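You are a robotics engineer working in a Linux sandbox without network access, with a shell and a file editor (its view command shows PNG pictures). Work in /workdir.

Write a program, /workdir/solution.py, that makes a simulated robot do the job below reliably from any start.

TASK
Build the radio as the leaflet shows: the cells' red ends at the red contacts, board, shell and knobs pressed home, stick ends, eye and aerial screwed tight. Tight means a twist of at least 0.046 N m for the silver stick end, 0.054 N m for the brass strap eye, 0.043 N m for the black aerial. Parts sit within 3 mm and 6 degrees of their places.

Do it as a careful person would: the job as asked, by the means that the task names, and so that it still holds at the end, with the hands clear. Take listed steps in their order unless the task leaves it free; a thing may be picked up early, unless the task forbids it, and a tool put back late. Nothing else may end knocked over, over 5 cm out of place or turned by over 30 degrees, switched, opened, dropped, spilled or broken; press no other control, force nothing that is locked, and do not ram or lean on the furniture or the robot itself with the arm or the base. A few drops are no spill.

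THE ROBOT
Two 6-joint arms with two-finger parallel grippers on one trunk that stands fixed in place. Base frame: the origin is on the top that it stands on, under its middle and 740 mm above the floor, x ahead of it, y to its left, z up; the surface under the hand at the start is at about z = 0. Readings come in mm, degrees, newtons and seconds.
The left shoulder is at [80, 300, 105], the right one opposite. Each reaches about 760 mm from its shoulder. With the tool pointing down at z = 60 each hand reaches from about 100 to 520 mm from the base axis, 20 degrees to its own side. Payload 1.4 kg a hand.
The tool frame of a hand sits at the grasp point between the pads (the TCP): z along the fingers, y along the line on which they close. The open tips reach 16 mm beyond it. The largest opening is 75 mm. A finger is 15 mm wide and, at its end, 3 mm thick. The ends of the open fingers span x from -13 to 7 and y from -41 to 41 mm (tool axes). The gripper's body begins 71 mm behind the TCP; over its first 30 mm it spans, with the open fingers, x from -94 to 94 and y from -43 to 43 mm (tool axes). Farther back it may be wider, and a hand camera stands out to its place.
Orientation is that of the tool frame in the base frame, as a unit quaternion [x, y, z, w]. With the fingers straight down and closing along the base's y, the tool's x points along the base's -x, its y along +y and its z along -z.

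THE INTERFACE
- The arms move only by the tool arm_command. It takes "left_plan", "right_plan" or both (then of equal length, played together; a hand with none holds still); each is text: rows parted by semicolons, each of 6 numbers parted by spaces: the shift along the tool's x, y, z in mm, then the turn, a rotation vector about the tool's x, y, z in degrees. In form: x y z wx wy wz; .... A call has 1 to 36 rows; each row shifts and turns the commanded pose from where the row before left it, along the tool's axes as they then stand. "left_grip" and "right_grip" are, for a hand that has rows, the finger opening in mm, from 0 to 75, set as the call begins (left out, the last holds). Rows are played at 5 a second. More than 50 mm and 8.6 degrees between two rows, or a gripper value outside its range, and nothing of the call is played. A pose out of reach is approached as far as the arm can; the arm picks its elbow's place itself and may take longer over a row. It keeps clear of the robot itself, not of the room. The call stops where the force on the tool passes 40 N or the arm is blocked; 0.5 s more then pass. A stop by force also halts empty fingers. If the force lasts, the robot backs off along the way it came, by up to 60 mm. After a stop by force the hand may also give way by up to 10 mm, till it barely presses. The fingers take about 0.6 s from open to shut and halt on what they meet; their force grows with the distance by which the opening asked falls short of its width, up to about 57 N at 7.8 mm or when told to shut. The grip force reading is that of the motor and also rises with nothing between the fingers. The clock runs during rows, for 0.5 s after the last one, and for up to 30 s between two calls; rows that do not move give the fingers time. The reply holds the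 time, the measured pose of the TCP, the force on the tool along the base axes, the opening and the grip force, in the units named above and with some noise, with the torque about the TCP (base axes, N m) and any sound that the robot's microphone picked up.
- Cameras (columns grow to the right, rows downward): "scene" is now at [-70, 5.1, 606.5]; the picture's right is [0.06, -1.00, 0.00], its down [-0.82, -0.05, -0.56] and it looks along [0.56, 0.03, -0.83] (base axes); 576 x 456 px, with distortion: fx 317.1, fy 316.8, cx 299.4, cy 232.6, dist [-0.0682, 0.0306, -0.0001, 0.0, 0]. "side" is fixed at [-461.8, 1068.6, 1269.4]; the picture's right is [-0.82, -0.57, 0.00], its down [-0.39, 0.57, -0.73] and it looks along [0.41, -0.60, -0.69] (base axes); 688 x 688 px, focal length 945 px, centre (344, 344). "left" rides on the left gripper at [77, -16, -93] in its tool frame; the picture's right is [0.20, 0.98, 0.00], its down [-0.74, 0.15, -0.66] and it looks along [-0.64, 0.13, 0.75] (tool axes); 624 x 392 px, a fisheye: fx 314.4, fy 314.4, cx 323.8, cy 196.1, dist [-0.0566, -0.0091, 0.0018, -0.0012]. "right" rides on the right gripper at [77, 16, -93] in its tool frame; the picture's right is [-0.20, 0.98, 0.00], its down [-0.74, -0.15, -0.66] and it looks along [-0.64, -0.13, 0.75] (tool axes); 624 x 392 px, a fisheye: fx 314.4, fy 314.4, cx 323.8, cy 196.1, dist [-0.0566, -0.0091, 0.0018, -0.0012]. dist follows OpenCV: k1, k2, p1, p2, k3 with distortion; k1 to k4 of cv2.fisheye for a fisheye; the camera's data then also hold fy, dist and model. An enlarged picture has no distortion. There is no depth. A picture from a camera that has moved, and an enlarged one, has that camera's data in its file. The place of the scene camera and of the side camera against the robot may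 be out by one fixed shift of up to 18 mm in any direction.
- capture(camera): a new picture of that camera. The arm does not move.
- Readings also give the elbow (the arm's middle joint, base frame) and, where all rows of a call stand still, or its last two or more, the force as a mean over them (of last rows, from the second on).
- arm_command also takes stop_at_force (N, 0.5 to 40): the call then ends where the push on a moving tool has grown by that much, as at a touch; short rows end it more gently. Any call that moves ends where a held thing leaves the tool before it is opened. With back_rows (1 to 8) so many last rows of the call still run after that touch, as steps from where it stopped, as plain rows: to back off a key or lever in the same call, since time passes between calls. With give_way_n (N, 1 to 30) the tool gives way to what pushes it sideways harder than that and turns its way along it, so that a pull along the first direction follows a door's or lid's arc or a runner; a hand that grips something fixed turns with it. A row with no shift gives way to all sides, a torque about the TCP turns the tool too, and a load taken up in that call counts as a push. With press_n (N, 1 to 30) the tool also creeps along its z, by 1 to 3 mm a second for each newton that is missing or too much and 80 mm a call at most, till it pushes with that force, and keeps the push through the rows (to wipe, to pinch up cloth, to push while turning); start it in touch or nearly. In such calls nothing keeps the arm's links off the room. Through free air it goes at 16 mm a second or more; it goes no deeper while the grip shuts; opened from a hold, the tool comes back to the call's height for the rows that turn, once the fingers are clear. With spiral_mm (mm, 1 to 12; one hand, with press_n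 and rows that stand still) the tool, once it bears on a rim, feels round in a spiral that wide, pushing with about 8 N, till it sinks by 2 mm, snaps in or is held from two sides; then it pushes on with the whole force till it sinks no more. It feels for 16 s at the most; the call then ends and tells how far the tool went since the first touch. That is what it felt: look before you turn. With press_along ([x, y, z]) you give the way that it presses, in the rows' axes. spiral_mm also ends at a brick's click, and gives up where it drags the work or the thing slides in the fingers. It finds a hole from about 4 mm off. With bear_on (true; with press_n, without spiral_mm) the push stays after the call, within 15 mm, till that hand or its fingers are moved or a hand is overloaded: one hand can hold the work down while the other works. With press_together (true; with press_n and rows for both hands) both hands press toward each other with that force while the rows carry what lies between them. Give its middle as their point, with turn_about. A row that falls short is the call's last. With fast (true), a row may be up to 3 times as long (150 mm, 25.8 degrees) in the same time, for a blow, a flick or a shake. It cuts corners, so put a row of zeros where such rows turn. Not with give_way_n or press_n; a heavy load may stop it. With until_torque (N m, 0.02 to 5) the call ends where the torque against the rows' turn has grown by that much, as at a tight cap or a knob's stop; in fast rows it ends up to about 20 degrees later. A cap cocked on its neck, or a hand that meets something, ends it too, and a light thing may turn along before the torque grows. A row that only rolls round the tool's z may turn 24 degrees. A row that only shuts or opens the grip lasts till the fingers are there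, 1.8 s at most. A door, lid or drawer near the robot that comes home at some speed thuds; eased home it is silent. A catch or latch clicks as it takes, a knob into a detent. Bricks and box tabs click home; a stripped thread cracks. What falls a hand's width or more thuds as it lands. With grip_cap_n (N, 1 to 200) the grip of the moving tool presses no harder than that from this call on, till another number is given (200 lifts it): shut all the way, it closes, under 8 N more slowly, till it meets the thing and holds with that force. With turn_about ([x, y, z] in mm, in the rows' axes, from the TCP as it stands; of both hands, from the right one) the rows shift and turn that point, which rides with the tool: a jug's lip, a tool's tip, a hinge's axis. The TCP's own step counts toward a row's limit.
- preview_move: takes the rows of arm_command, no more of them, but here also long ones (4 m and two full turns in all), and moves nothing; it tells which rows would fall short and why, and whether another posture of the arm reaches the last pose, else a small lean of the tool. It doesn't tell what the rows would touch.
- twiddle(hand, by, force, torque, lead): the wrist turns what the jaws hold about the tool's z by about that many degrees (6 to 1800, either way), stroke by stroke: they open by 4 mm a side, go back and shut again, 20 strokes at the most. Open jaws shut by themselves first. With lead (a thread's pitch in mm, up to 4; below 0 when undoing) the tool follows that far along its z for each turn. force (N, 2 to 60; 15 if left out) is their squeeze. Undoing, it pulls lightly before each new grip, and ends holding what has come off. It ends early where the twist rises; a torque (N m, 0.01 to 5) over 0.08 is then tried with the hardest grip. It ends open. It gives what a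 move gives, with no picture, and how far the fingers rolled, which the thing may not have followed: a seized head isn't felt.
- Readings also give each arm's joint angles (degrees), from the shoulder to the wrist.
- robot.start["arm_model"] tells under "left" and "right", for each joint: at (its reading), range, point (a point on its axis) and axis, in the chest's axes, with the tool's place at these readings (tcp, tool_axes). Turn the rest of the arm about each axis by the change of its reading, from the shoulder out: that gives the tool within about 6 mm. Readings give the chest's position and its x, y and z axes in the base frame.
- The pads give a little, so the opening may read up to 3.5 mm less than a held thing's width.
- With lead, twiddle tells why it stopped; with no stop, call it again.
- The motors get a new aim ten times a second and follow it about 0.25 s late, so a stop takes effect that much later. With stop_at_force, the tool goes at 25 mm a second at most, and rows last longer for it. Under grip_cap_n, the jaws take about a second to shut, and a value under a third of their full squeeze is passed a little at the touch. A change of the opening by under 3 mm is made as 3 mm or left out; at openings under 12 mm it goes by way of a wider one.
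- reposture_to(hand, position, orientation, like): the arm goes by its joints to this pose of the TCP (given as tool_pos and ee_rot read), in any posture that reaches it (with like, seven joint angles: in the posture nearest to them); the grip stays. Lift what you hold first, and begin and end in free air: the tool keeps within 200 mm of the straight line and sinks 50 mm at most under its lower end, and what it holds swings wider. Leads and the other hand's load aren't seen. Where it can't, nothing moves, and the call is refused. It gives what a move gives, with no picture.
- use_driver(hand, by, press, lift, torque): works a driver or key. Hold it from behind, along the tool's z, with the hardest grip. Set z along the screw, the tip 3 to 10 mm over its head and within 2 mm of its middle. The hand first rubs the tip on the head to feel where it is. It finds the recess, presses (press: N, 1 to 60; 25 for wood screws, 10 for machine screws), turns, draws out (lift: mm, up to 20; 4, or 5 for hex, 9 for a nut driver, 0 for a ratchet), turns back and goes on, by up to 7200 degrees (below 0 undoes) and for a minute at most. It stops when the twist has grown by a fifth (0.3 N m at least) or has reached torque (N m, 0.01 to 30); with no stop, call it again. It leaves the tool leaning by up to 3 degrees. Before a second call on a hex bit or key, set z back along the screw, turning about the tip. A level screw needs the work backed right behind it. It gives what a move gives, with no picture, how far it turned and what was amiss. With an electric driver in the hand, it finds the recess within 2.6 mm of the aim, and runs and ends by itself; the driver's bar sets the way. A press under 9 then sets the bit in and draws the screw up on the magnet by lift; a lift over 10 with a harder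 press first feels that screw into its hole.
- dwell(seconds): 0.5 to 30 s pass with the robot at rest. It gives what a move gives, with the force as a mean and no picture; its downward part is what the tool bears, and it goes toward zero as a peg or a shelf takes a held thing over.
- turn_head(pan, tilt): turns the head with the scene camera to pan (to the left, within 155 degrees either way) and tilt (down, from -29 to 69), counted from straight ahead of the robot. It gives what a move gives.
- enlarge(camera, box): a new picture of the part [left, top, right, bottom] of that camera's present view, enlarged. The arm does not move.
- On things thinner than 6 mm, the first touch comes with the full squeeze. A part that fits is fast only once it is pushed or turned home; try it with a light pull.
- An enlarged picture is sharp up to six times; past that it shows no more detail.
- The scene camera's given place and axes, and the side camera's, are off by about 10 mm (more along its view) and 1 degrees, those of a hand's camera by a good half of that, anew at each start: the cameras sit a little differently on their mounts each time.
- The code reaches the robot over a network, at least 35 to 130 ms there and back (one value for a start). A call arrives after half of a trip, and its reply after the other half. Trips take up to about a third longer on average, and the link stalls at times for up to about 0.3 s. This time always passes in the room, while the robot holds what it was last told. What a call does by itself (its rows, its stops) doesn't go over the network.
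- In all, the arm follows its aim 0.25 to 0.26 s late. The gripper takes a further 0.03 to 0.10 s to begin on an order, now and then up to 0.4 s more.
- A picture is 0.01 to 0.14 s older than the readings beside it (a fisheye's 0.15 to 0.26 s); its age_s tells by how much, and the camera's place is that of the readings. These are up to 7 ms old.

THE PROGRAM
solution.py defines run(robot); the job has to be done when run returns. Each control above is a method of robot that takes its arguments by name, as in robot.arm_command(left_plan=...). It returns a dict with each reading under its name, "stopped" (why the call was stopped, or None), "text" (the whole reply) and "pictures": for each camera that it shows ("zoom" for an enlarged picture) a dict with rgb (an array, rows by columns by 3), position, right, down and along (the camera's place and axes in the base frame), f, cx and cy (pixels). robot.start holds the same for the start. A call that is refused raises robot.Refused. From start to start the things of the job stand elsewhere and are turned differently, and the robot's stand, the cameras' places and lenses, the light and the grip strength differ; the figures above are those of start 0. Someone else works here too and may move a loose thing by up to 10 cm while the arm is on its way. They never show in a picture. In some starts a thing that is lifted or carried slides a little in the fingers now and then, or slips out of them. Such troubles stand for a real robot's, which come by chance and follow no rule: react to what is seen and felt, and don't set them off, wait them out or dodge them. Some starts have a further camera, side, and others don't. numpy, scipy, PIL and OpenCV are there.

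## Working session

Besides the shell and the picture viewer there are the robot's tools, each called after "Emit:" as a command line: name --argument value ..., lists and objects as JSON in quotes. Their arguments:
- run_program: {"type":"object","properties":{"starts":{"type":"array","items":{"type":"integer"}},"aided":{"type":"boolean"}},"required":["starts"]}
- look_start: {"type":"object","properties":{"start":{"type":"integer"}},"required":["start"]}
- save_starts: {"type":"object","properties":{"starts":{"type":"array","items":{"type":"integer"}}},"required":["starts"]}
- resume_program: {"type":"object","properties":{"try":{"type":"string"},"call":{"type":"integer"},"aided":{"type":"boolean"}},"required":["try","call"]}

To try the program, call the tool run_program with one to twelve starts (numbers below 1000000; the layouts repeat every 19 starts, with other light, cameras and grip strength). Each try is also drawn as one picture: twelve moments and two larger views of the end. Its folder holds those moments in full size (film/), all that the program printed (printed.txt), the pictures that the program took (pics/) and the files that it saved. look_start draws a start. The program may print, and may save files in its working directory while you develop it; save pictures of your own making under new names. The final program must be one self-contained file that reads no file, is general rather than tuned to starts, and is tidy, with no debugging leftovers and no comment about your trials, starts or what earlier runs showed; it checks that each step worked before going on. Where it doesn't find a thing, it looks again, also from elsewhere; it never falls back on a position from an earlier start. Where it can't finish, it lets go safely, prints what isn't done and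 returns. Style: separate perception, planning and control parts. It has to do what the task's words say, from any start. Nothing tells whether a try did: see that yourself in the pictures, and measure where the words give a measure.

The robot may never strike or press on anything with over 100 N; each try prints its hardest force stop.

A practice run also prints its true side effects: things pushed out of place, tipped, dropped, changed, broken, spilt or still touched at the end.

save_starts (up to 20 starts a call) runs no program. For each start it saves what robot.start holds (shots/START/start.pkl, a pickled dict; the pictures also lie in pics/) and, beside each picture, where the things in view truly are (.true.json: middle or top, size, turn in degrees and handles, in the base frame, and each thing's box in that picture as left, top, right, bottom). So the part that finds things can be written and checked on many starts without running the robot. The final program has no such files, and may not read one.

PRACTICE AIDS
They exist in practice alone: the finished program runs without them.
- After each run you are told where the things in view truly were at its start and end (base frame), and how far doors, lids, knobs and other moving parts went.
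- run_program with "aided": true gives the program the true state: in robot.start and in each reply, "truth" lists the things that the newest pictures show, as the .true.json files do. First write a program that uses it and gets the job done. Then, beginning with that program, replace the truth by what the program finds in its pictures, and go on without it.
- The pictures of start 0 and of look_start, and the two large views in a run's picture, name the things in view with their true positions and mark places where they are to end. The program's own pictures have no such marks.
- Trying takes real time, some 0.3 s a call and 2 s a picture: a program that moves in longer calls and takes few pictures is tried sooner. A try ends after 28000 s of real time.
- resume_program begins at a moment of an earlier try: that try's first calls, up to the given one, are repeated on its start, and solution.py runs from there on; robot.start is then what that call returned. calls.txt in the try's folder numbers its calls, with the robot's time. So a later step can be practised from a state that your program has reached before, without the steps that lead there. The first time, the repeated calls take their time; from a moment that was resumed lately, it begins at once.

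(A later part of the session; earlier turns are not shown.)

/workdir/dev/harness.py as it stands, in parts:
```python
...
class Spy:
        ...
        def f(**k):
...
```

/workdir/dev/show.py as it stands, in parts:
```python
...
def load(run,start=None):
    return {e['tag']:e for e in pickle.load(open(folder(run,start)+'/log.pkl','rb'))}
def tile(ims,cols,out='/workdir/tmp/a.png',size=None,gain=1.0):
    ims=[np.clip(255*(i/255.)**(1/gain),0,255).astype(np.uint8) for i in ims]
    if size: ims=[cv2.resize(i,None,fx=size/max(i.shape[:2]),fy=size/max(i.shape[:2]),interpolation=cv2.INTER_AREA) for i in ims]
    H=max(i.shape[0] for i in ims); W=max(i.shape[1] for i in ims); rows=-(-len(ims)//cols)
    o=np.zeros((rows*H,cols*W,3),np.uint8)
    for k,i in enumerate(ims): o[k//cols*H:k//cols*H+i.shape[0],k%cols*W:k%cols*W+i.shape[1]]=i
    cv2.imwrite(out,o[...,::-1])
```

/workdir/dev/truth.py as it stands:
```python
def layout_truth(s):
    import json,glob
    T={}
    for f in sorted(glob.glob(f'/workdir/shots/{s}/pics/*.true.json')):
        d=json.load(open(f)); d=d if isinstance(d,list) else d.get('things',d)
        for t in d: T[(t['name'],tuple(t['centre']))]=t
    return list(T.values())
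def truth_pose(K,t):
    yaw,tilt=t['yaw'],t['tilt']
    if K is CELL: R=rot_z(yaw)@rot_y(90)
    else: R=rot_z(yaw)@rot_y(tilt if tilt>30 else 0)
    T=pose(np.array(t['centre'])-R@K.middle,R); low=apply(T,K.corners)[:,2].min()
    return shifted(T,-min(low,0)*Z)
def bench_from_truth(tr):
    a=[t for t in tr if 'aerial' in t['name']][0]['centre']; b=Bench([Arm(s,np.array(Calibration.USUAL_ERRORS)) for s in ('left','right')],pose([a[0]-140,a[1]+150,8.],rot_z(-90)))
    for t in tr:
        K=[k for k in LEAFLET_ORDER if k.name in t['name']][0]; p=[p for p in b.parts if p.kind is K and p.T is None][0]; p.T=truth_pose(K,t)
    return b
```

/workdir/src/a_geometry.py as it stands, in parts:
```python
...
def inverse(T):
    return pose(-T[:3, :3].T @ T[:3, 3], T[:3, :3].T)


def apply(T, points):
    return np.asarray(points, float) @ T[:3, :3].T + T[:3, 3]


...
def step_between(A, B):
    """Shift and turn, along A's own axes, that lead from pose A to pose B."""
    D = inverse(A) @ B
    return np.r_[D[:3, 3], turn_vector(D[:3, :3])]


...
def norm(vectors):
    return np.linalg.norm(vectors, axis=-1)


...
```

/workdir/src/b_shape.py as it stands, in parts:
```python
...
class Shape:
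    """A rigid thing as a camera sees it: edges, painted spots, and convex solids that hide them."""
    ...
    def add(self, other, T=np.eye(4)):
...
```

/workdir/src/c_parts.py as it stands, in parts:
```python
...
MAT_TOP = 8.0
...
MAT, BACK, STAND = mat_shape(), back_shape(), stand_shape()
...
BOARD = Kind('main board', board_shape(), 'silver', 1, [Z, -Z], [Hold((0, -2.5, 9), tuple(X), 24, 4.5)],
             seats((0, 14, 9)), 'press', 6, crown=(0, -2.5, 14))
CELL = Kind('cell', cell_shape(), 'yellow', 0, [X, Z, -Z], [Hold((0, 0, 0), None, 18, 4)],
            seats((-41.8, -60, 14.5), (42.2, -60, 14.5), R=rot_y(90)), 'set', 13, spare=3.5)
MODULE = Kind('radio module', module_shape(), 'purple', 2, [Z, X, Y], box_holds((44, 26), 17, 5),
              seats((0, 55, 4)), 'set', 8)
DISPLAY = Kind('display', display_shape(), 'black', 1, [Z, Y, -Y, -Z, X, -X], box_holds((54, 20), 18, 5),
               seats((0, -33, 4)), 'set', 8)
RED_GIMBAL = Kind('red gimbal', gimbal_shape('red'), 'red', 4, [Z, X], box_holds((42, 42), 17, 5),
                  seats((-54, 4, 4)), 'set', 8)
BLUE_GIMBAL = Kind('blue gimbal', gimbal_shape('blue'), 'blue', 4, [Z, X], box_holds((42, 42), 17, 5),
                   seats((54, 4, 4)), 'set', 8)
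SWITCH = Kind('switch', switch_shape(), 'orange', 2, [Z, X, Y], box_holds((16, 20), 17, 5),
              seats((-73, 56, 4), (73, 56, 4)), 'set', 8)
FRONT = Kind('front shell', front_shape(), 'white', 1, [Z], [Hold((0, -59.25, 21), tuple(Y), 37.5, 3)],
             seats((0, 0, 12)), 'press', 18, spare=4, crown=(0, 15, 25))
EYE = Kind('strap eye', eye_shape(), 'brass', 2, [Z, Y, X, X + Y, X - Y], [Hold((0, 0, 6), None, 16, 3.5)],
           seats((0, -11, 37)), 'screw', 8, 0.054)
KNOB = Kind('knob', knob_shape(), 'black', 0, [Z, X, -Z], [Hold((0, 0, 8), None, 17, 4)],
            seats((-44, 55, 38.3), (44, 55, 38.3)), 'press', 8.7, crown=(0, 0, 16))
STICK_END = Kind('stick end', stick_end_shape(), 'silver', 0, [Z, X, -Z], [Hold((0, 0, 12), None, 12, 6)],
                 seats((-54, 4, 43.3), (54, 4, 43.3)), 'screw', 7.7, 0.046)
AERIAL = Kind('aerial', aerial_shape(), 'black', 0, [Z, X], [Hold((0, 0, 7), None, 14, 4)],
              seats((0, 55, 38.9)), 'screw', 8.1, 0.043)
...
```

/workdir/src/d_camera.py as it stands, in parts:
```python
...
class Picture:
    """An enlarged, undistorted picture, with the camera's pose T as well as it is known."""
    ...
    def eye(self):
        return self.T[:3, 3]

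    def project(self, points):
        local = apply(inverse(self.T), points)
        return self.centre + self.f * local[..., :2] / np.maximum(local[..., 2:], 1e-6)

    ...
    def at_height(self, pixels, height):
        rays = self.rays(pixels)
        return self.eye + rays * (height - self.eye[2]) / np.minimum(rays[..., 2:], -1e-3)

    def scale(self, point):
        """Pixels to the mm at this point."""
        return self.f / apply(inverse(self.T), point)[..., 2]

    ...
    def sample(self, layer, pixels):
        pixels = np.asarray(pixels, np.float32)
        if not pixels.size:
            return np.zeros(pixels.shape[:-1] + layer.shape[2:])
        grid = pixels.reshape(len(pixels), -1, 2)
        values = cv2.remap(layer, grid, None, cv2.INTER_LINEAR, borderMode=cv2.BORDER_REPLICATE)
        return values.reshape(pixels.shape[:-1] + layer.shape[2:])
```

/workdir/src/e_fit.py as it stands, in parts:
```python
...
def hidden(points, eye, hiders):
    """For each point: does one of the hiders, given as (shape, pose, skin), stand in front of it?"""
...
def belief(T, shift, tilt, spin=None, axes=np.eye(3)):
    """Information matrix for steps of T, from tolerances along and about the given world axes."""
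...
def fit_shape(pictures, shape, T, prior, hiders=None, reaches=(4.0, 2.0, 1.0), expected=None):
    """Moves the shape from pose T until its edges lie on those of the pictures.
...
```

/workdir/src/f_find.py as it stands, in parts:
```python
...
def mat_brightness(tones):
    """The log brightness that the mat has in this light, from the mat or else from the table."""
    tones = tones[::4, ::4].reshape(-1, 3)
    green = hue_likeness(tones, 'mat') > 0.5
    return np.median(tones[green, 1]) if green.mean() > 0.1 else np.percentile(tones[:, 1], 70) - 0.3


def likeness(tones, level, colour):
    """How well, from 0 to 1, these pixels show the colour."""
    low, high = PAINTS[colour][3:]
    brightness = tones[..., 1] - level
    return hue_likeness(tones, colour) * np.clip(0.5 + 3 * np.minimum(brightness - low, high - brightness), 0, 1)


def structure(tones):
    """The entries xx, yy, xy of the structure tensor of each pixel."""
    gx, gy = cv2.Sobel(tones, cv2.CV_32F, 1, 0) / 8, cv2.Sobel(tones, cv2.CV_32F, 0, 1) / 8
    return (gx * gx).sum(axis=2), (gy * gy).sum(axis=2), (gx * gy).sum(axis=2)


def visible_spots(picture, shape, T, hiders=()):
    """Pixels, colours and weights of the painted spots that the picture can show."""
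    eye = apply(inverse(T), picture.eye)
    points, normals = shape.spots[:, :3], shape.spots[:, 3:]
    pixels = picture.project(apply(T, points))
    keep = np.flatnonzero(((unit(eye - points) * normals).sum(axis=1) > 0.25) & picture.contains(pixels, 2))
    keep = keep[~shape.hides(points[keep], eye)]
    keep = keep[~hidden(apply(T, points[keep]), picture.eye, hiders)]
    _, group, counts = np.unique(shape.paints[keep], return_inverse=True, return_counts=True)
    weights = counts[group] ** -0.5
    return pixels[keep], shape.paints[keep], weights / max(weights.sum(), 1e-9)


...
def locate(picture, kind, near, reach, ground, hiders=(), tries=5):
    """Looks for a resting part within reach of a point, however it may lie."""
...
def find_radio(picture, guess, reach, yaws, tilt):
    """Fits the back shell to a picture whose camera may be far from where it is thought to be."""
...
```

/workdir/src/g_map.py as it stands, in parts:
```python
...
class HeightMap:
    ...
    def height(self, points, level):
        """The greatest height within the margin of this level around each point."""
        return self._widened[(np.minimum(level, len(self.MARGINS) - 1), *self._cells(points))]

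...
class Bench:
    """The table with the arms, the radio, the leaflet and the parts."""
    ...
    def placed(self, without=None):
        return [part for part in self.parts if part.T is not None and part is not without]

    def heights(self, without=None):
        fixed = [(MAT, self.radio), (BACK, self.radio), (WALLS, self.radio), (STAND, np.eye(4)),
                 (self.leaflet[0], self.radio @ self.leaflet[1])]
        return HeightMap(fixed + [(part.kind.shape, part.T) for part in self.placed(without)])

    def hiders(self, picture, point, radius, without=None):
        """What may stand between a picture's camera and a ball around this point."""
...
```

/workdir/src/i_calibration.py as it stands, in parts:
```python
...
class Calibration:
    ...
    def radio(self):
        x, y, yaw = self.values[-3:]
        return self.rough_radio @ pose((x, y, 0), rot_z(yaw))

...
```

View /workdir/tmp/a.png

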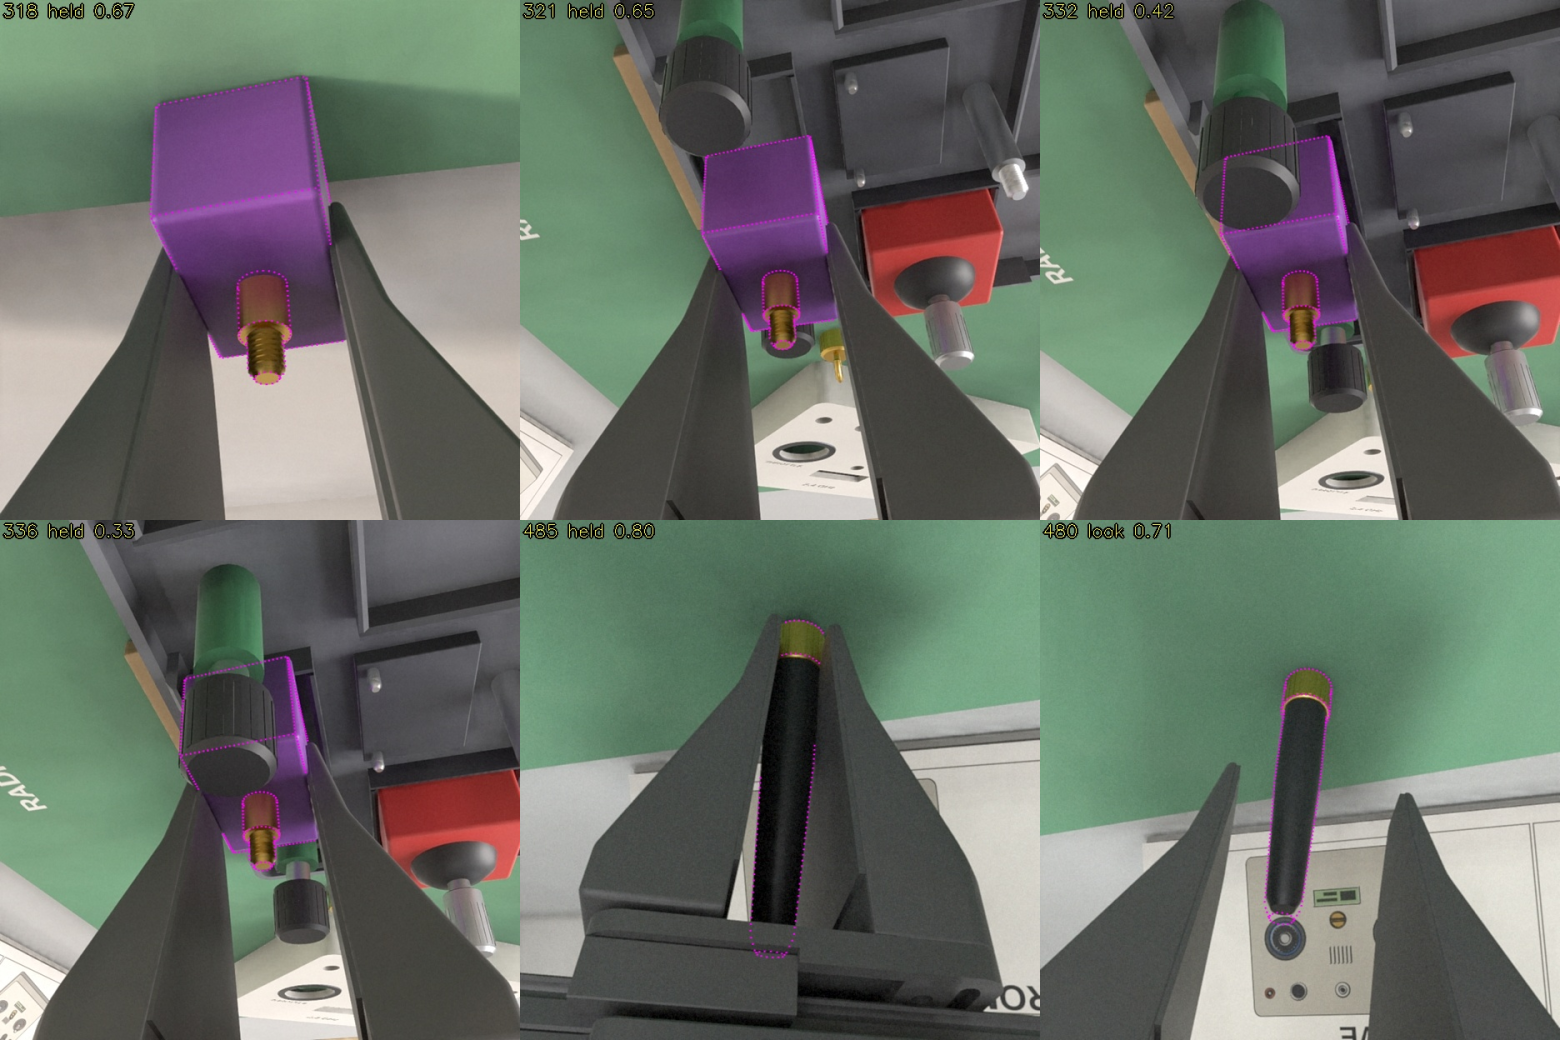

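```bash
cd /workdir; cat dev/e4.py dev/lib.py dev/show.py; cat tmp/v2.py
```

```text
def run(robot):
    t0=time.time(); x=X(robot); x.verbose=False
    def park(h): x.go(h,x.k[h].fk(np.array([0,-35,95,45,90,0.])))
    park('left'); park('right')
    x.cap('scene','scene'); tr=x.log[-1]['truth']
    a=[t for t in tr if 'aerial' in t['name']][0]['centre']; J=np.array([a[0]-155,a[1]+150,8.])
    for i,(dx,dy) in enumerate([(dx,dy) for dx in(-70,150) for dy in(420,140,-140,-420)]): x.zoom(f'S{i}','scene',J+[dx,dy,0],180)
    x.zoom('SJ','scene',J,150)
    for h in ('left','right'):
        k=x.k[h]
        x.go(h,k.fk(np.array([0,0,100,70,90,0.])))
        def look(P,z,tag,rad,prefer):
            best=None
            for tilt in (0,10,20,30):
                out=P[:2]-k.base[:2]; out=np.r_[out/np.linalg.norm(out),0]; Rt=Rot.from_rotvec(np.cross(out,[0,0,1])*tilt,degrees=True).as_matrix()
                for yaw in range(-180,180,15):
                    R=Rt@Rz(yaw)@DOWN; T=pose(P-R[:,2]*z,R); q=k.ik(T)
                    if k.margin(q)<3: continue
                    Tq,pts=k.fk(q,True); c=(T@x.mount[h])[:3,3]
                    if min(pts[3][1]-60,c[1])<J[1]-570 or max(pts[3][0]+30,c[0])>J[0]+330: continue
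                    cost=tilt*3+abs(q[5]-prefer)
                    if best is None or cost<best[0]: best=cost,T
            if best is None: print('no view',tag); return
            x.go(h,best[1]); x.zoom(tag,h,P,rad)
        for i,pref in enumerate((-90,0,90)):
            look(J+[0,0,10]+([0,-70,0] if h=='right' else [0,0,0]),105,f'J{h}{i}',170,pref)
        for i,t in enumerate(tr):
            P=np.array(t['centre'])
            if (P[1]>J[1]-90)!=(h=='left'): continue
            big='shell' in t['name']
            look(P,120 if big else 118-P[2],f'P{i}',170 if big else 62,(i*37)%140-70)
        x.go(h,k.fk(np.array([0,0,100,70,90,0.]))); park(h)
    x.save(); print('real',time.time()-t0,t0%10000,time.time()%10000)
import glob,sys,os
sys.path.insert(0,'/workdir/dev')
for _f in sorted(glob.glob('/workdir/src/*.py')): exec(compile(open(_f).read(),_f,'exec'))
from show import load,tile
np.set_printoptions(precision=2,suppress=True,linewidth=170)
def overlay(pic,items,gain=1.4,up=1,hiders=()):
    im=np.clip(255*(pic.rgb/255.)**(1/gain),0,255).astype(np.uint8)
    if up!=1: im=cv2.resize(im,None,fx=up,fy=up,interpolation=cv2.INTER_CUBIC)
    for k,(sh,T) in enumerate(items):
        o=Outline(pic,sh,T,hiders,limit=9000)
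        for p in o.pixels: cv2.circle(im,tuple(np.round(((p+.5)*up-.5)*16).astype(int)),10,[(255,0,255),(0,255,255),(255,255,0),(255,0,0)][k%4],-1,cv2.LINE_AA,4)
    return im
def rectify(pic,T,z,half=(100,90),res=8,centre=(0,0)):
    u=np.arange(-half[0]*res,half[0]*res)/res+centre[0]; v=-np.arange(-half[1]*res,half[1]*res)/res+centre[1]
    U,V=np.meshgrid(u,v); px=pic.project(apply(T,np.stack([U,V,U*0+z],-1)))
    return pic.sample(pic.rgb,px)
def grid(im,half,res,centre=(0,0),step=10,gain=1.5):
    im=np.clip(255*(im/255.)**(1/gain),0,255).astype(np.uint8); o=im.copy()
    for a in range(-200,201,step):
        x=int((a-centre[0]+half[0])*res); y=int((half[1]-a+centre[1])*res)
        cv2.line(o,(x,0),(x,9999),(255,255,0),1); cv2.line(o,(0,y),(9999,y),(255,255,0),1)
    o=cv2.addWeighted(im,.75,o,.25,0)
    for a in range(-200,201,step):
        x=int((a-centre[0]+half[0])*res); y=int((half[1]-a+centre[1])*res)
        cv2.putText(o,str(a),(x+1,12),0,.4,(255,255,255)); cv2.putText(o,str(a),(1,y-2),0,.4,(255,255,255))
    return o
def bundle(pics,poses,model,p,free,hiders=None,group=None,reaches=(2,1.5,1,.7,.5),sig=1.0,prior=None,verbose=True,args=None,priors=None,exp=None):
    """joint fit of shape parameters and one pose per picture"""
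    p=dict(p); p0=dict(p); poses=list(poses); n=len(free); exp=exp or list(poses); args=args or [()]*len(pics); group=group or list(range(len(pics)))
    for reach in reaches:
        M={a:(model(p,*a),[model({**p,k:p[k]+1e-3},*a) for k in free]) for a in set(args)}
        outs=[]; S=[]
        for i,pic in enumerate(pics):
            sh,pert=M[args[i]]; T=poses[group[i]]; o=Outline(pic,sh,T,hiders[i] if hiders else (),limit=3000).search(reach); eye=apply(inverse(T),pic.eye); outs.append(o)
            base=sh.edges_from(eye)[0]; D=[]
            for q in pert:
                e=q.edges_from(eye)[0]; D.append((e-base)[o.chosen]/1e-3 if e.shape==base.shape else 0*o.points)
            S.append(np.array(D))
        dp=np.zeros(n); P0=[o.points.copy() for o in outs]
        for spread in reach*np.array([.5,.35,.25,.2,.15,.15]):
            N=n+6*len(poses); H=np.zeros((N,N)); g=np.zeros(N)
            H[:n,:n]=np.eye(n)/sig**2; g[:n]=-(np.array([p[k]-p0[k] for k in free])+dp)/sig**2
            for i,o in enumerate(outs):
                Si=S[i]; o.points=P0[i]+np.tensordot(dp,Si,1); i=group[i]; m,J=o.misses(poses[i]); v=o.votes(m,spread); v/=v.sum(1,keepdims=True)+.25; v*=(o.spacing/5/o.blur(max(spread/2,.12))**2)[:,None]
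                JJ=np.c_[np.einsum('knj,nj->nk',Si,J[:,:3]),J]; ix=np.r_[np.arange(n),n+6*i+np.arange(6)]
                H[np.ix_(ix,ix)]+=(JJ.T*v.sum(1))@JJ; g[ix]+=JJ.T@(v*m).sum(1)
                Pr=(priors[i] if priors else belief(exp[i],*(prior or (8,4))))/group.count(i); H[np.ix_(ix[n:],ix[n:])]+=Pr; g[ix[n:]]-=Pr@step_between(exp[i],poses[i])
            d=np.linalg.solve(H,g); dp+=d[:n]; poses=[stepped(T,d[n+6*i:n+6*i+6]) for i,T in enumerate(poses)]
        for k,v in zip(free,dp): p[k]+=v
    sd=np.sqrt(np.diag(np.linalg.inv(H)))[:n]
    if verbose:
        print('  '.join(f'{k}={p[k]:.2f}({s:.2f})' for k,s in zip(free,sd)))
        print('support',np.array([o.votes(o.misses(T)[0],.25).max(1).mean() for o,T in zip(outs,[poses[g] for g in group])]))
    return p,poses
def kind_named(name): return [k for k in LEAFLET_ORDER if k.name in name][0]
def crop(pic,items,size=300,gain=1.4,pad=.58,centre=None,r=None,hiders=()):
    if centre is None:
        px=pic.project(apply(items[0][1],items[0][0].corners())); c=(px.min(0)+px.max(0))/2; r=np.ptp(px,axis=0).max()*pad
    else: c=pic.project(centre); r=r*pic.scale(centre)
    k=size/2/r; im=np.clip(255*(pic.rgb/255.)**(1/gain),0,255).astype(np.uint8)
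    out=cv2.warpAffine(im,np.array([[k,0,size/2-k*c[0]],[0,k,size/2-k*c[1]]]),(size,size),flags=cv2.INTER_CUBIC)
    for j,(sh,T) in enumerate(items):
        o=Outline(pic,sh,T,hiders,limit=9000)
        for p in (o.pixels-c)*k+size/2: cv2.circle(out,tuple(np.round(p*16).astype(int)),7,[(255,0,255),(0,255,255),(255,255,0)][j%3],-1,cv2.LINE_AA,4)
    return out
def label(im,text):
    for i,t in enumerate(text.split('\n')): cv2.putText(im,t,(2,12+13*i),0,.42,(0,0,0),3); cv2.putText(im,t,(2,12+13*i),0,.42,(255,255,0))
    return im

import pickle
def kept(path):
    d=pickle.load(open(path,'rb')); rgb=cv2.imdecode(d['jpg'],1); pic=Picture(dict(rgb=rgb,f=d['f'],cx=d['centre'][0],cy=d['centre'][1]),d['T']); pic.tool=d['tool']; pic.read=d['read']; d['pic']=pic
    return d
def bench_of(d):
    b=Bench([Arm('left'),Arm('right')],d['radio'])
    for p,(n,T,s) in zip(b.parts,d['parts']): p.T,p.seat=T,s
    return b
def kept_hand(f):
    d=kept(f); side=0 if norm(d['tool'][:3,3]-Arm('left').forward(d['read'])[:3,3])<40 else 1
    d['pic'].hiders=[(finger_shape(round(2*d['widths'][side])/2),d['tool'],-.4)]; d['bench']=bench_of(d); return d
import pickle,cv2,numpy as np,sys,glob
def folder(run,start=None): return glob.glob(f'/workdir/runs/{int(run):03d}_start{"*" if start is None else start}')[0]
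def load(run,start=None):
    return {e['tag']:e for e in pickle.load(open(folder(run,start)+'/log.pkl','rb'))}
def tile(ims,cols,out='/workdir/tmp/a.png',size=None,gain=1.0):
    ims=[np.clip(255*(i/255.)**(1/gain),0,255).astype(np.uint8) for i in ims]
    if size: ims=[cv2.resize(i,None,fx=size/max(i.shape[:2]),fy=size/max(i.shape[:2]),interpolation=cv2.INTER_AREA) for i in ims]
    H=max(i.shape[0] for i in ims); W=max(i.shape[1] for i in ims); rows=-(-len(ims)//cols)
    o=np.zeros((rows*H,cols*W,3),np.uint8)
    for k,i in enumerate(ims): o[k//cols*H:k//cols*H+i.shape[0],k%cols*W:k%cols*W+i.shape[1]]=i
    cv2.imwrite(out,o[...,::-1])
exec(open('/workdir/dev/lib.py').read())
import json,time,pickle
from multiprocessing import Pool
exec(open('/workdir/dev/truth.py').read())
def job(s):
    bench=bench_from_truth(layout_truth(s)); out=[]; t0=time.time(); legs=0
    for kind in LEAFLET_ORDER:
        for i,part in enumerate([p for p in bench.parts if p.kind is kind]):
            seat=bench.seat_pose(kind,i); txt=''
            for n in range(5):
                leg=plan_leg(part,seat,bench,[])
                if leg is None: txt+=' NONE'; break
                hov=stepped(leg.take,np.r_[0,0,-HOVER,0,0,0]); home=leg.arm.forward(np.array([0,0,100,70,90,0.]))
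                r1=plan_route(leg.arm,home,hov,bench.heights(),min(75,leg.grasp.width+24))
                r2=plan_route(leg.arm,shifted(leg.take,LIFT*Z),shifted(leg.put,(LIFT+kind.entry*leg.last)*Z),bench.heights(part),leg.grasp.width,apply(inverse(leg.grasp.T),kind.corners))
                txt+=f' {leg.arm.side[0]}{leg.grasp.slant}'+(f':{leg.cost:.0f}' if n==0 else '')+('!1' if r1 is None else '')+('!2' if r2 is None else ''); legs+=1
                if leg.last: break
                T=leg.put@inverse(leg.grasp.T); up=max(kind.rests,key=lambda u:unit(u)@T[2,:3]) if kind.spins or abs(T[2,2])>.8 else T[2,:3]*[1,1,0]
                R=turn_onto(T[:3,:3]@up,Z)@T[:3,:3]; c=apply(T,kind.middle); c[2]=bench.heights(part).floor(c[None])[0]-((kind.corners-kind.middle)@R[2]).min(); part.T=pose(c-R@kind.middle,R)
            part.T=seat; part.seat=i; out.append(kind.name.split()[-1][:4]+txt)
    return f'{s} legs {legs} {time.time()-t0:.0f}s: '+'|'.join(out)
for r in Pool(2).imap(job,[int(a) for a in sys.argv[1:]] or range(19)): print(r,flush=True)
```

```bash
cd /workdir; export PYTHONPATH=$PYTHONPATH:/workdir/dev; python - <<'E'
exec(open('/workdir/dev/lib.py').read())
L=load(9,25); print(L['S0'].keys()); e=L['S0']; print({k:(v if k!='pic' else None) for k,v in e.items() if k not in('truth','pic','pics','pictures')}.keys())
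def P(e):
    for k in ('pic','pictures','zoom'):
        if k in e: 
            v=e[k]; return v if 'rgb' in v else list(v.values())[0]
    return e
tile([P(L[f'S{i}'])['rgb'] for i in (4,5,6,7,0,1,2,3)]+[P(L['scene'])['rgb']],4,size=450)
print([ (P(L[f'S{i}'])['f'],P(L[f'S{i}'])['rgb'].shape) for i in range(8)])
E
```

```text
dict_keys(['tag', 'pic', 'truth', 'read', 'box', 'cam'])
dict_keys(['tag', 'read', 'box', 'cam'])
[(988.7, (454, 576, 3)), (842.3, (454, 576, 3)), (803.4, (454, 576, 3)), (886.2, (454, 576, 3)), (1098.1, (454, 576, 3)), (985.4, (454, 576, 3)), (947.5, (454, 576, 3)), (1023.6, (454, 576, 3))]
```

View /workdir/tmp/a.png

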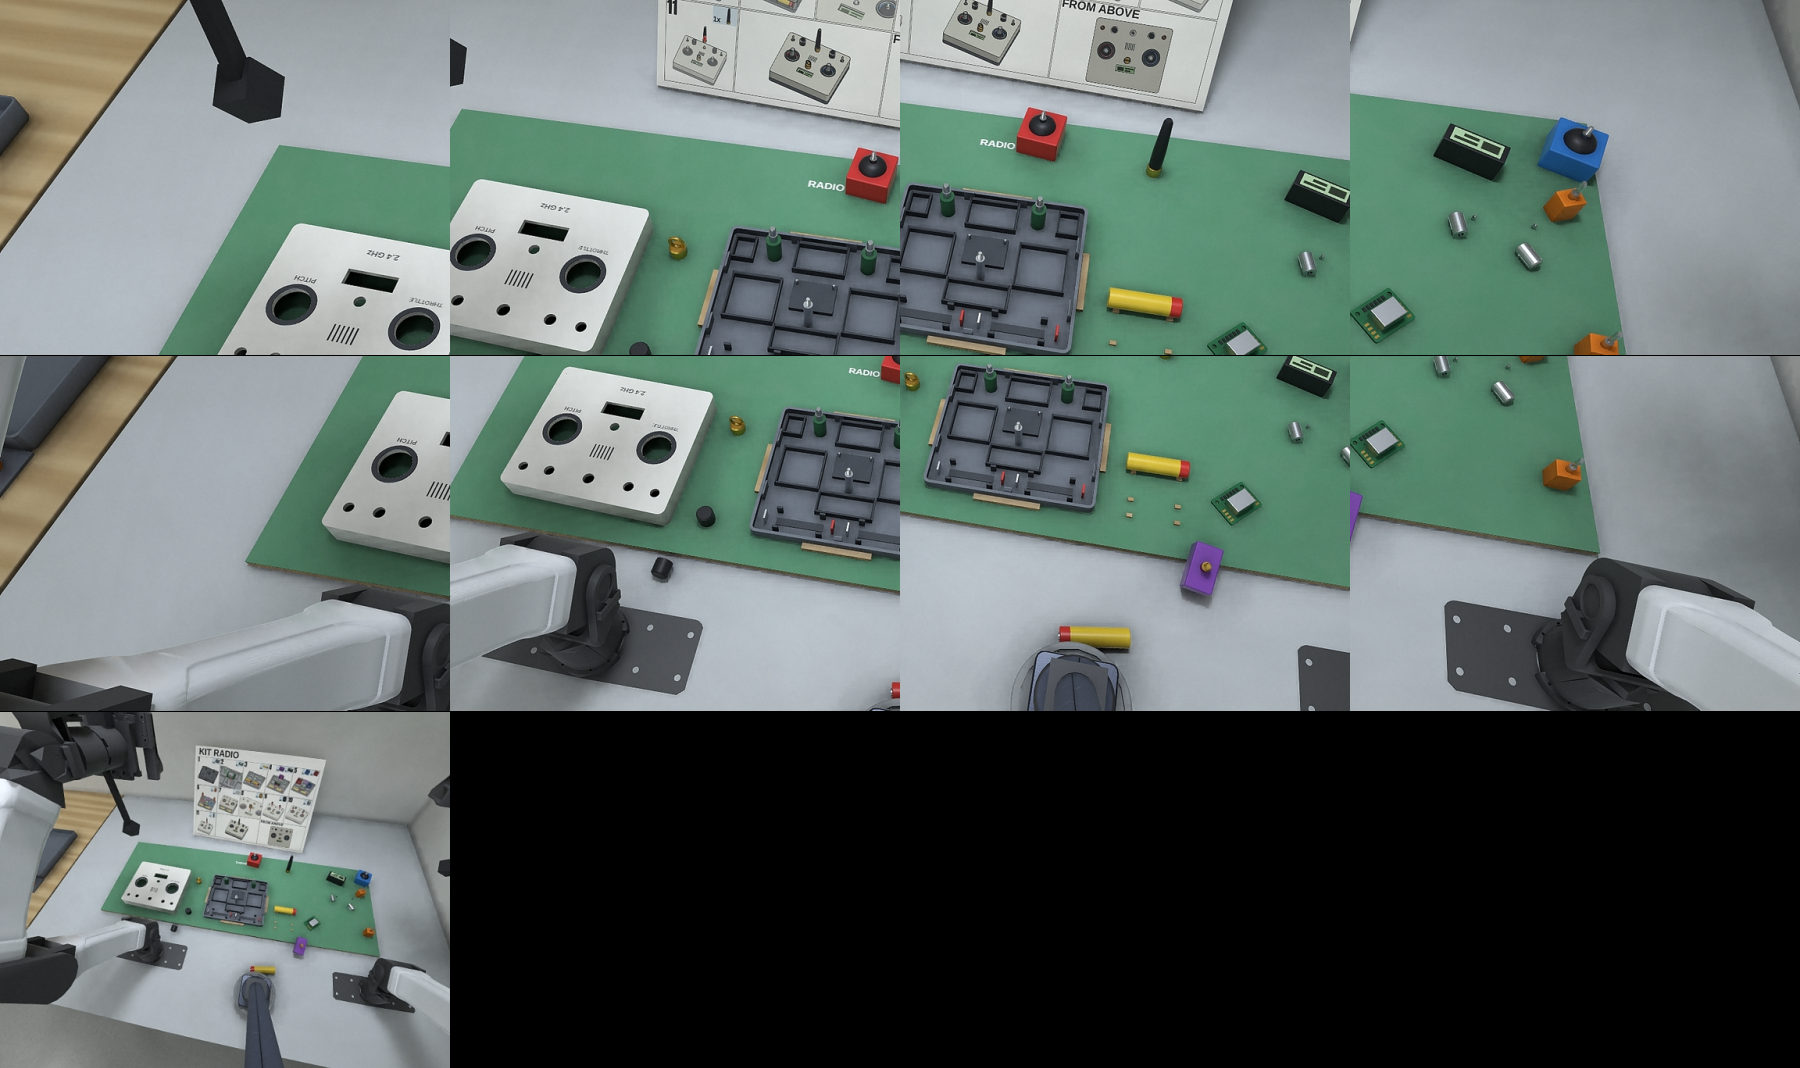

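```bash
cd /workdir; export PYTHONPATH=$PYTHONPATH:/workdir/dev OMP_NUM_THREADS=1 OPENBLAS_NUM_THREADS=1; cat >> src/g_map.py <<'E'

    def on_table(self, points):
        """For each point: is it on the part of the table where loose things can lie?"""
        x, y = apply(inverse(self.radio), points)[..., :2].T
        return (np.abs(x) < 600) & (y < 235) & (points[..., 0] > 30)

    def likely_places(self, pictures, kind):
        """Points at which the pictures have a patch that could be a part of this kind, the most telling first."""
        width, places = kind.holds[0].width, []
        known = [(part.kind.shape, part.T, -3.0) for part in self.placed()] + [(BACK, self.radio, -3.0)]
        for picture in pictures:
            pixels, weights = colour_patches(picture, kind.colour, 0.35 * width, MAT_TOP)
            points = picture.at_height(pixels, MAT_TOP + width / 2)
            weights[hidden(points, picture.eye, known + [(STAND, np.eye(4), -12.0)])] *= 0.25
            keep = self.on_table(points) & ~hidden(points, picture.eye, picture.hiders)
            places += zip(weights[keep], points[keep])
        chosen = []
        for _, point in sorted(places, key=lambda place: -place[0]):
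            if all(norm(point - other) > 0.7 * kind.radius for other in chosen):
                chosen.append(point)
        return chosen
E
python - <<'E'
s=open('/workdir/src/f_find.py').read()
s=s.replace('''def visible_spots(''','''def colour_patches(picture, colour, radius, height):
    """Pixels and strengths of the patches of a colour, with corners and of about this radius (mm), at a height."""
    size = radius * picture.scale(picture.at_height(picture.size / 2, height))
    xx, yy, xy = (cv2.GaussianBlur(entry, (0, 0), 1.5 * size) for entry in structure(picture.tones))
    corners = size * (xx + yy - np.hypot(xx - yy, 2 * xy))
    coloured = likeness(picture.tones, mat_brightness(picture.tones), colour).astype(np.float32)
    inside, around = (cv2.GaussianBlur(coloured, (0, 0), k * size) for k in (1, 2.5))
    strength = (inside - 0.6 * around) * corners / (corners + 0.01)
    peaks = (strength == cv2.dilate(strength, np.ones((2 * int(size) + 1,) * 2))) & (strength > 0.04)
    return np.argwhere(peaks)[:, ::-1], strength[peaks]


def visible_spots(''')
open('/workdir/src/f_find.py','w').write(s)
E
cat > tmp/s1.py <<'E'
exec(open('/workdir/dev/lib.py').read())
exec(open('/workdir/dev/truth.py').read())
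import time
from multiprocessing import Pool
def setup(s):
    L=load(9,s); tr=layout_truth(s%19); true=bench_from_truth(tr); bench=Bench(true.arms,true.radio)
    pj=Picture(L['SJ']['pic']); fit=find_radio(pj,bench.radio,40,(-4,-2,0,2,4),1.5)
    cam=bench.radio@inverse(fit.T)@pj.T
    pics=[Picture(L[f'S{i}']['pic'],cam) for i in range(8)]+[Picture(L['SJ']['pic'],cam)]
    T=bench.radio; f=fit_shape(pics,Shape(3.0).add(MAT).add(BACK),T,belief(T,5,1),None,(8,4,2))
    cam=bench.radio@inverse(f.T)@cam
    for p in pics: p.T=cam
    return true,bench,pics,step_between(T,f.T),f.support
ORDER=[FRONT,RED_GIMBAL,BLUE_GIMBAL,MODULE,CELL,SWITCH,DISPLAY,BOARD,AERIAL,EYE,KNOB,STICK_END]
def job(s):
    t0=time.time(); true,bench,pics,st,sup=setup(s); out=[f'{s} mat {st} {sup:.2f}']
    def view(p,r): return max(pics,key=lambda q:min(np.r_[q.project(p),q.size-q.project(p)].min()/q.scale(p),r)+q.scale(p))
    for kind in ORDER:
        ground=bench.heights(); txt=''; found=[]
        for p in bench.likely_places(pics,kind)[:6]:
            pic=view(p,2*kind.radius); sg=locate(pic,kind,p,.5*kind.radius,ground,bench.hiders(pic,p,kind.radius))
            d=min(norm(apply(sg.T,kind.middle)-apply(q.T,kind.middle)) for q in true.parts if q.kind is kind)
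            txt+=f' {sg.score:.2f}'+(f'*{d:.0f}' if d<12 else '')
            if all(norm(apply(sg.T,kind.middle)-apply(o.T,kind.middle))>12 for o in found): found.append(sg)
        for part,sg in zip([q for q in bench.parts if q.kind is kind],sorted(found,key=lambda s:-s.score)): part.T=sg.T
        out.append(kind.name.split()[-1][:5]+txt)
    return ' |'.join(out)+f' {time.time()-t0:.0f}s'
if __name__=='__main__':
    for r in Pool(2).imap(job,[int(a) for a in sys.argv[1:]] or (22,30,36,25,45,31,33,24)): print(r,flush=True)
E
python tmp/s1.py
```

```text
22 mat [-0.01  0.02  0.03  0.04 -0.04 -0.04] 0.74 |shell 0.70*0 0.14 0.73*0 0.14 0.72*0 0.73*0 |gimba 0.73*1 0.19 0.19 0.20 |gimba 0.74*1 |modul 0.78*0 |cell 0.87*0 0.85*0 0.81*0 0.85*0 0.12 0.22 |switc 0.70*0 0.55*0 |displ 0.71 0.67 0.42 0.40 0.42 0.41 |board 0.44*1 0.18 0.21 0.32 0.19 0.18 |aeria 0.42 0.30 0.67 0.32 0.40 0.75*1 |eye 0.62*1 0.20 0.24 0.44 0.51 0.74 |knob 0.74*0 0.76*0 0.36 0.35 0.56 0.41 |end 0.51*1 0.35 0.50 0.46 0.68*5 0.54 42s
30 mat [-0.14  0.34 -0.42  0.03  0.02 -0.04] 0.74 |shell 0.81*1 0.78*1 0.10 0.14 0.81*1 0.83*0 |gimba 0.72*2 0.17 0.17 |gimba 0.77*1 |modul 0.62*2 |cell 0.76*0 0.80*0 0.80*0 0.84*0 0.15 0.18 |switc 0.76*0 0.76*0 |displ 0.61 0.81*0 0.48 0.31 0.37 0.54 |board 0.31 0.30 0.25 0.24 0.12 0.34 |aeria 0.13 0.10 0.29 0.30 0.33 0.27 |eye 0.74*0 0.20 0.47 0.48 0.47 0.86 |knob 0.70*0 0.70*1 0.32 0.34 0.30 0.53 |end 0.49 0.49 0.50*0 0.49*3 0.52 0.53 47s
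36 mat [ 0.07 -0.2   0.35 -0.05 -0.1  -0.05] 0.72 |shell 0.75*0 0.79*1 0.73*1 0.82*1 0.19 0.27*8 |gimba 0.65*1 0.17 0.16 0.19 |gimba 0.68*0 |modul 0.82*1 |cell 0.89*0 0.89*0 0.73*0 0.73*0 0.13 0.13 |switc 0.63*0 0.61*0 |displ 0.62 0.36 0.30 0.85*0 0.33 0.36 |board 0.21 0.61*0 0.19 0.19 0.27 0.15 |aeria 0.28 0.17 0.31 0.34 0.34 0.73*1 |eye 0.58*1 0.90 0.37 0.17 0.24 0.36 |knob 0.72*0 0.69*0 0.33 0.32 0.31 0.20 |end 0.47*1 0.36 0.34 0.37 0.54 0.43 54s
25 mat [ 0.01  0.08 -0.02  0.01 -0.09 -0.03] 0.75 |shell 0.79*0 0.86*0 0.16 0.78*1 0.78*1 0.78*1 |gimba 0.69*1 0.14 0.19 |gimba 0.74*1 |modul 0.80*1 |cell 0.84*0 0.84*0 0.12 0.59*1 0.14 |switc 0.70*1 0.65*1 |displ 0.60 0.42 0.52 0.35 0.89*0 0.50 |board 0.56*0 0.28 0.25 0.16 0.21 0.30 |aeria 0.18 0.27 0.28 0.31 0.68*1 0.35 |eye 0.46*0 0.68 0.62 0.38 0.38 0.41 |knob 0.31 0.62*0 0.76*0 0.36 0.24 0.32 |end 0.56*1 0.62*2 0.44 0.41 0.39 0.37 48s
45 mat [-0.05  0.27 -0.35  0.07  0.04  0.02] 0.74 |shell 0.82*0 0.79*0 0.12 0.16 0.16 0.82*0 |gimba 0.73*2 0.18 0.12 |gimba 0.71*1 |modul 0.82*1 |cell 0.84*0 0.82*0 0.18 0.14 0.10 |switc 0.76*1 0.70*0 |displ 0.65 0.87*0 0.37 0.54 0.40 0.35 |board 0.20 0.24 0.52*1 0.22 0.20 0.19 |aeria 0.20 0.17 0.31 0.44 0.30 0.76*1 |eye 0.63*0 0.45 0.35 0.43 0.34 0.18 |knob 0.76*1 0.79*1 0.31 0.32 0.29 0.61 |end 0.62*0 0.63*0 0.32 0.29 0.39 0.51 49s
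31 mat [ 0.07 -0.07  0.16 -0.08 -0.1  -0.02] 0.72 |shell 0.15 0.74*0 0.18 0.69*0 0.21 0.12 |gimba 0.72*1 0.18 0.16 |gimba 0.73*2 |modul 0.69*1 |cell 0.88*0 0.81*0 0.88*0 0.81*0 0.12 0.25 |switc 0.85*0 0.54 |displ 0.36 0.87*0 0.41 0.54 0.42 0.34 |board 0.16 0.21 0.29 0.29 0.47*8 0.16 |aeria 0.15 0.35 0.75*1 0.72*1 0.30 0.26 |eye 0.61*2 0.58 0.58 0.79 0.38 0.31 |knob 0.70*0 0.74*0 0.66 0.24 0.36 0.30 |end 0.52*0 0.38*7 0.58 0.54 0.40 0.34 49s
33 mat [ 0.09 -0.12  0.17 -0.05 -0.09 -0.05] 0.73 |shell 0.71*0 0.18 0.77*0 0.80*0 0.19 0.80*0 |gimba 0.62*1 0.12 0.15 |gimba 0.76*1 |modul 0.30*2 |cell 0.91*0 0.91*0 0.89*1 0.17 0.14 0.88*1 |switc 0.49 0.64*0 0.13 0.16 0.14 |displ 0.70 0.59 0.75*0 0.32 0.38 0.60 |board 0.14 0.54*1 0.23 0.26 0.27 0.21 |aeria 0.31 0.12 0.35 0.39 0.36 0.76*1 |eye 0.70*1 0.20 0.37 0.18 0.30 0.34 |knob 0.70*1 0.75*0 0.35 0.37 0.40 0.35 |end 0.59*1 0.36 0.67*1 0.36 0.34 0.54 47s
24 mat [-0.04  0.31 -0.42  0.1   0.01 -0.  ] 0.70 |shell 0.71*0 0.14 0.15 0.74*0 0.76*0 0.36 |gimba 0.64*2 0.13 0.24 |gimba 0.52*1 0.54*1 |modul 0.75*2 |cell 0.86*0 0.86*0 0.12 0.78*1 0.78*1 0.14 |switc 0.75*1 0.60*0 0.60*0 |displ 0.57 0.76*0 0.54 0.44 0.44 0.34 |board 0.24 0.56*0 0.14 0.17 0.12 0.16 |aeria 0.19 0.25 0.48 0.76*1 0.76*1 0.35 |eye 0.72*0 0.75 0.40 0.28 0.32 0.65 |knob 0.76*0 0.76*0 0.55 0.50 0.23 0.31 |end 0.60*1 0.55*0 0.40 0.40 0.37 0.45 45s
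```

```bash
cd /workdir; export PYTHONPATH=$PYTHONPATH:/workdir/dev OMP_NUM_THREADS=1 OPENBLAS_NUM_THREADS=1; cat > tmp/s2.py <<'E'
__name__='x'
exec(open('/workdir/tmp/s1.py').read())
ims=[]
for s in (30,33):
    true,bench,pics,st,sup=setup(s); L=load(9,s)
    X_,Y_=np.meshgrid(np.arange(620,0,-1.),np.arange(700,-560,-1.),indexing='ij'); P=np.stack([X_,Y_,0*X_+15],-1); im=np.zeros(X_.shape+(3,),np.uint8); best=np.full(X_.shape,-1e9)
    for p in pics:
        px=p.project(P); m=np.minimum(px,p.size-px).min(-1); v=p.sample(p.rgb,px); k=m>best; im[k]=v[k]; best[k]=m[k]
    im=np.ascontiguousarray(im)
    for kind in ORDER:
        if kind in (DISPLAY,BOARD,AERIAL,EYE,STICK_END):
            for i,p in enumerate(bench.likely_places(pics,kind)[:6]): cv2.putText(im,kind.name[0].upper()+str(i),(int(700-p[1]),int(620-p[0])),0,.45,(255,0,255) if kind.colour=='black' else (255,255,0) if kind is not EYE else (0,255,255),1)
        for a,b in zip(bench.parts,true.parts):
            if a.kind is kind: a.T=b.T
    ims.append(im)
tile(ims,1)
E
python tmp/s2.py
```

```text
(no output)
```

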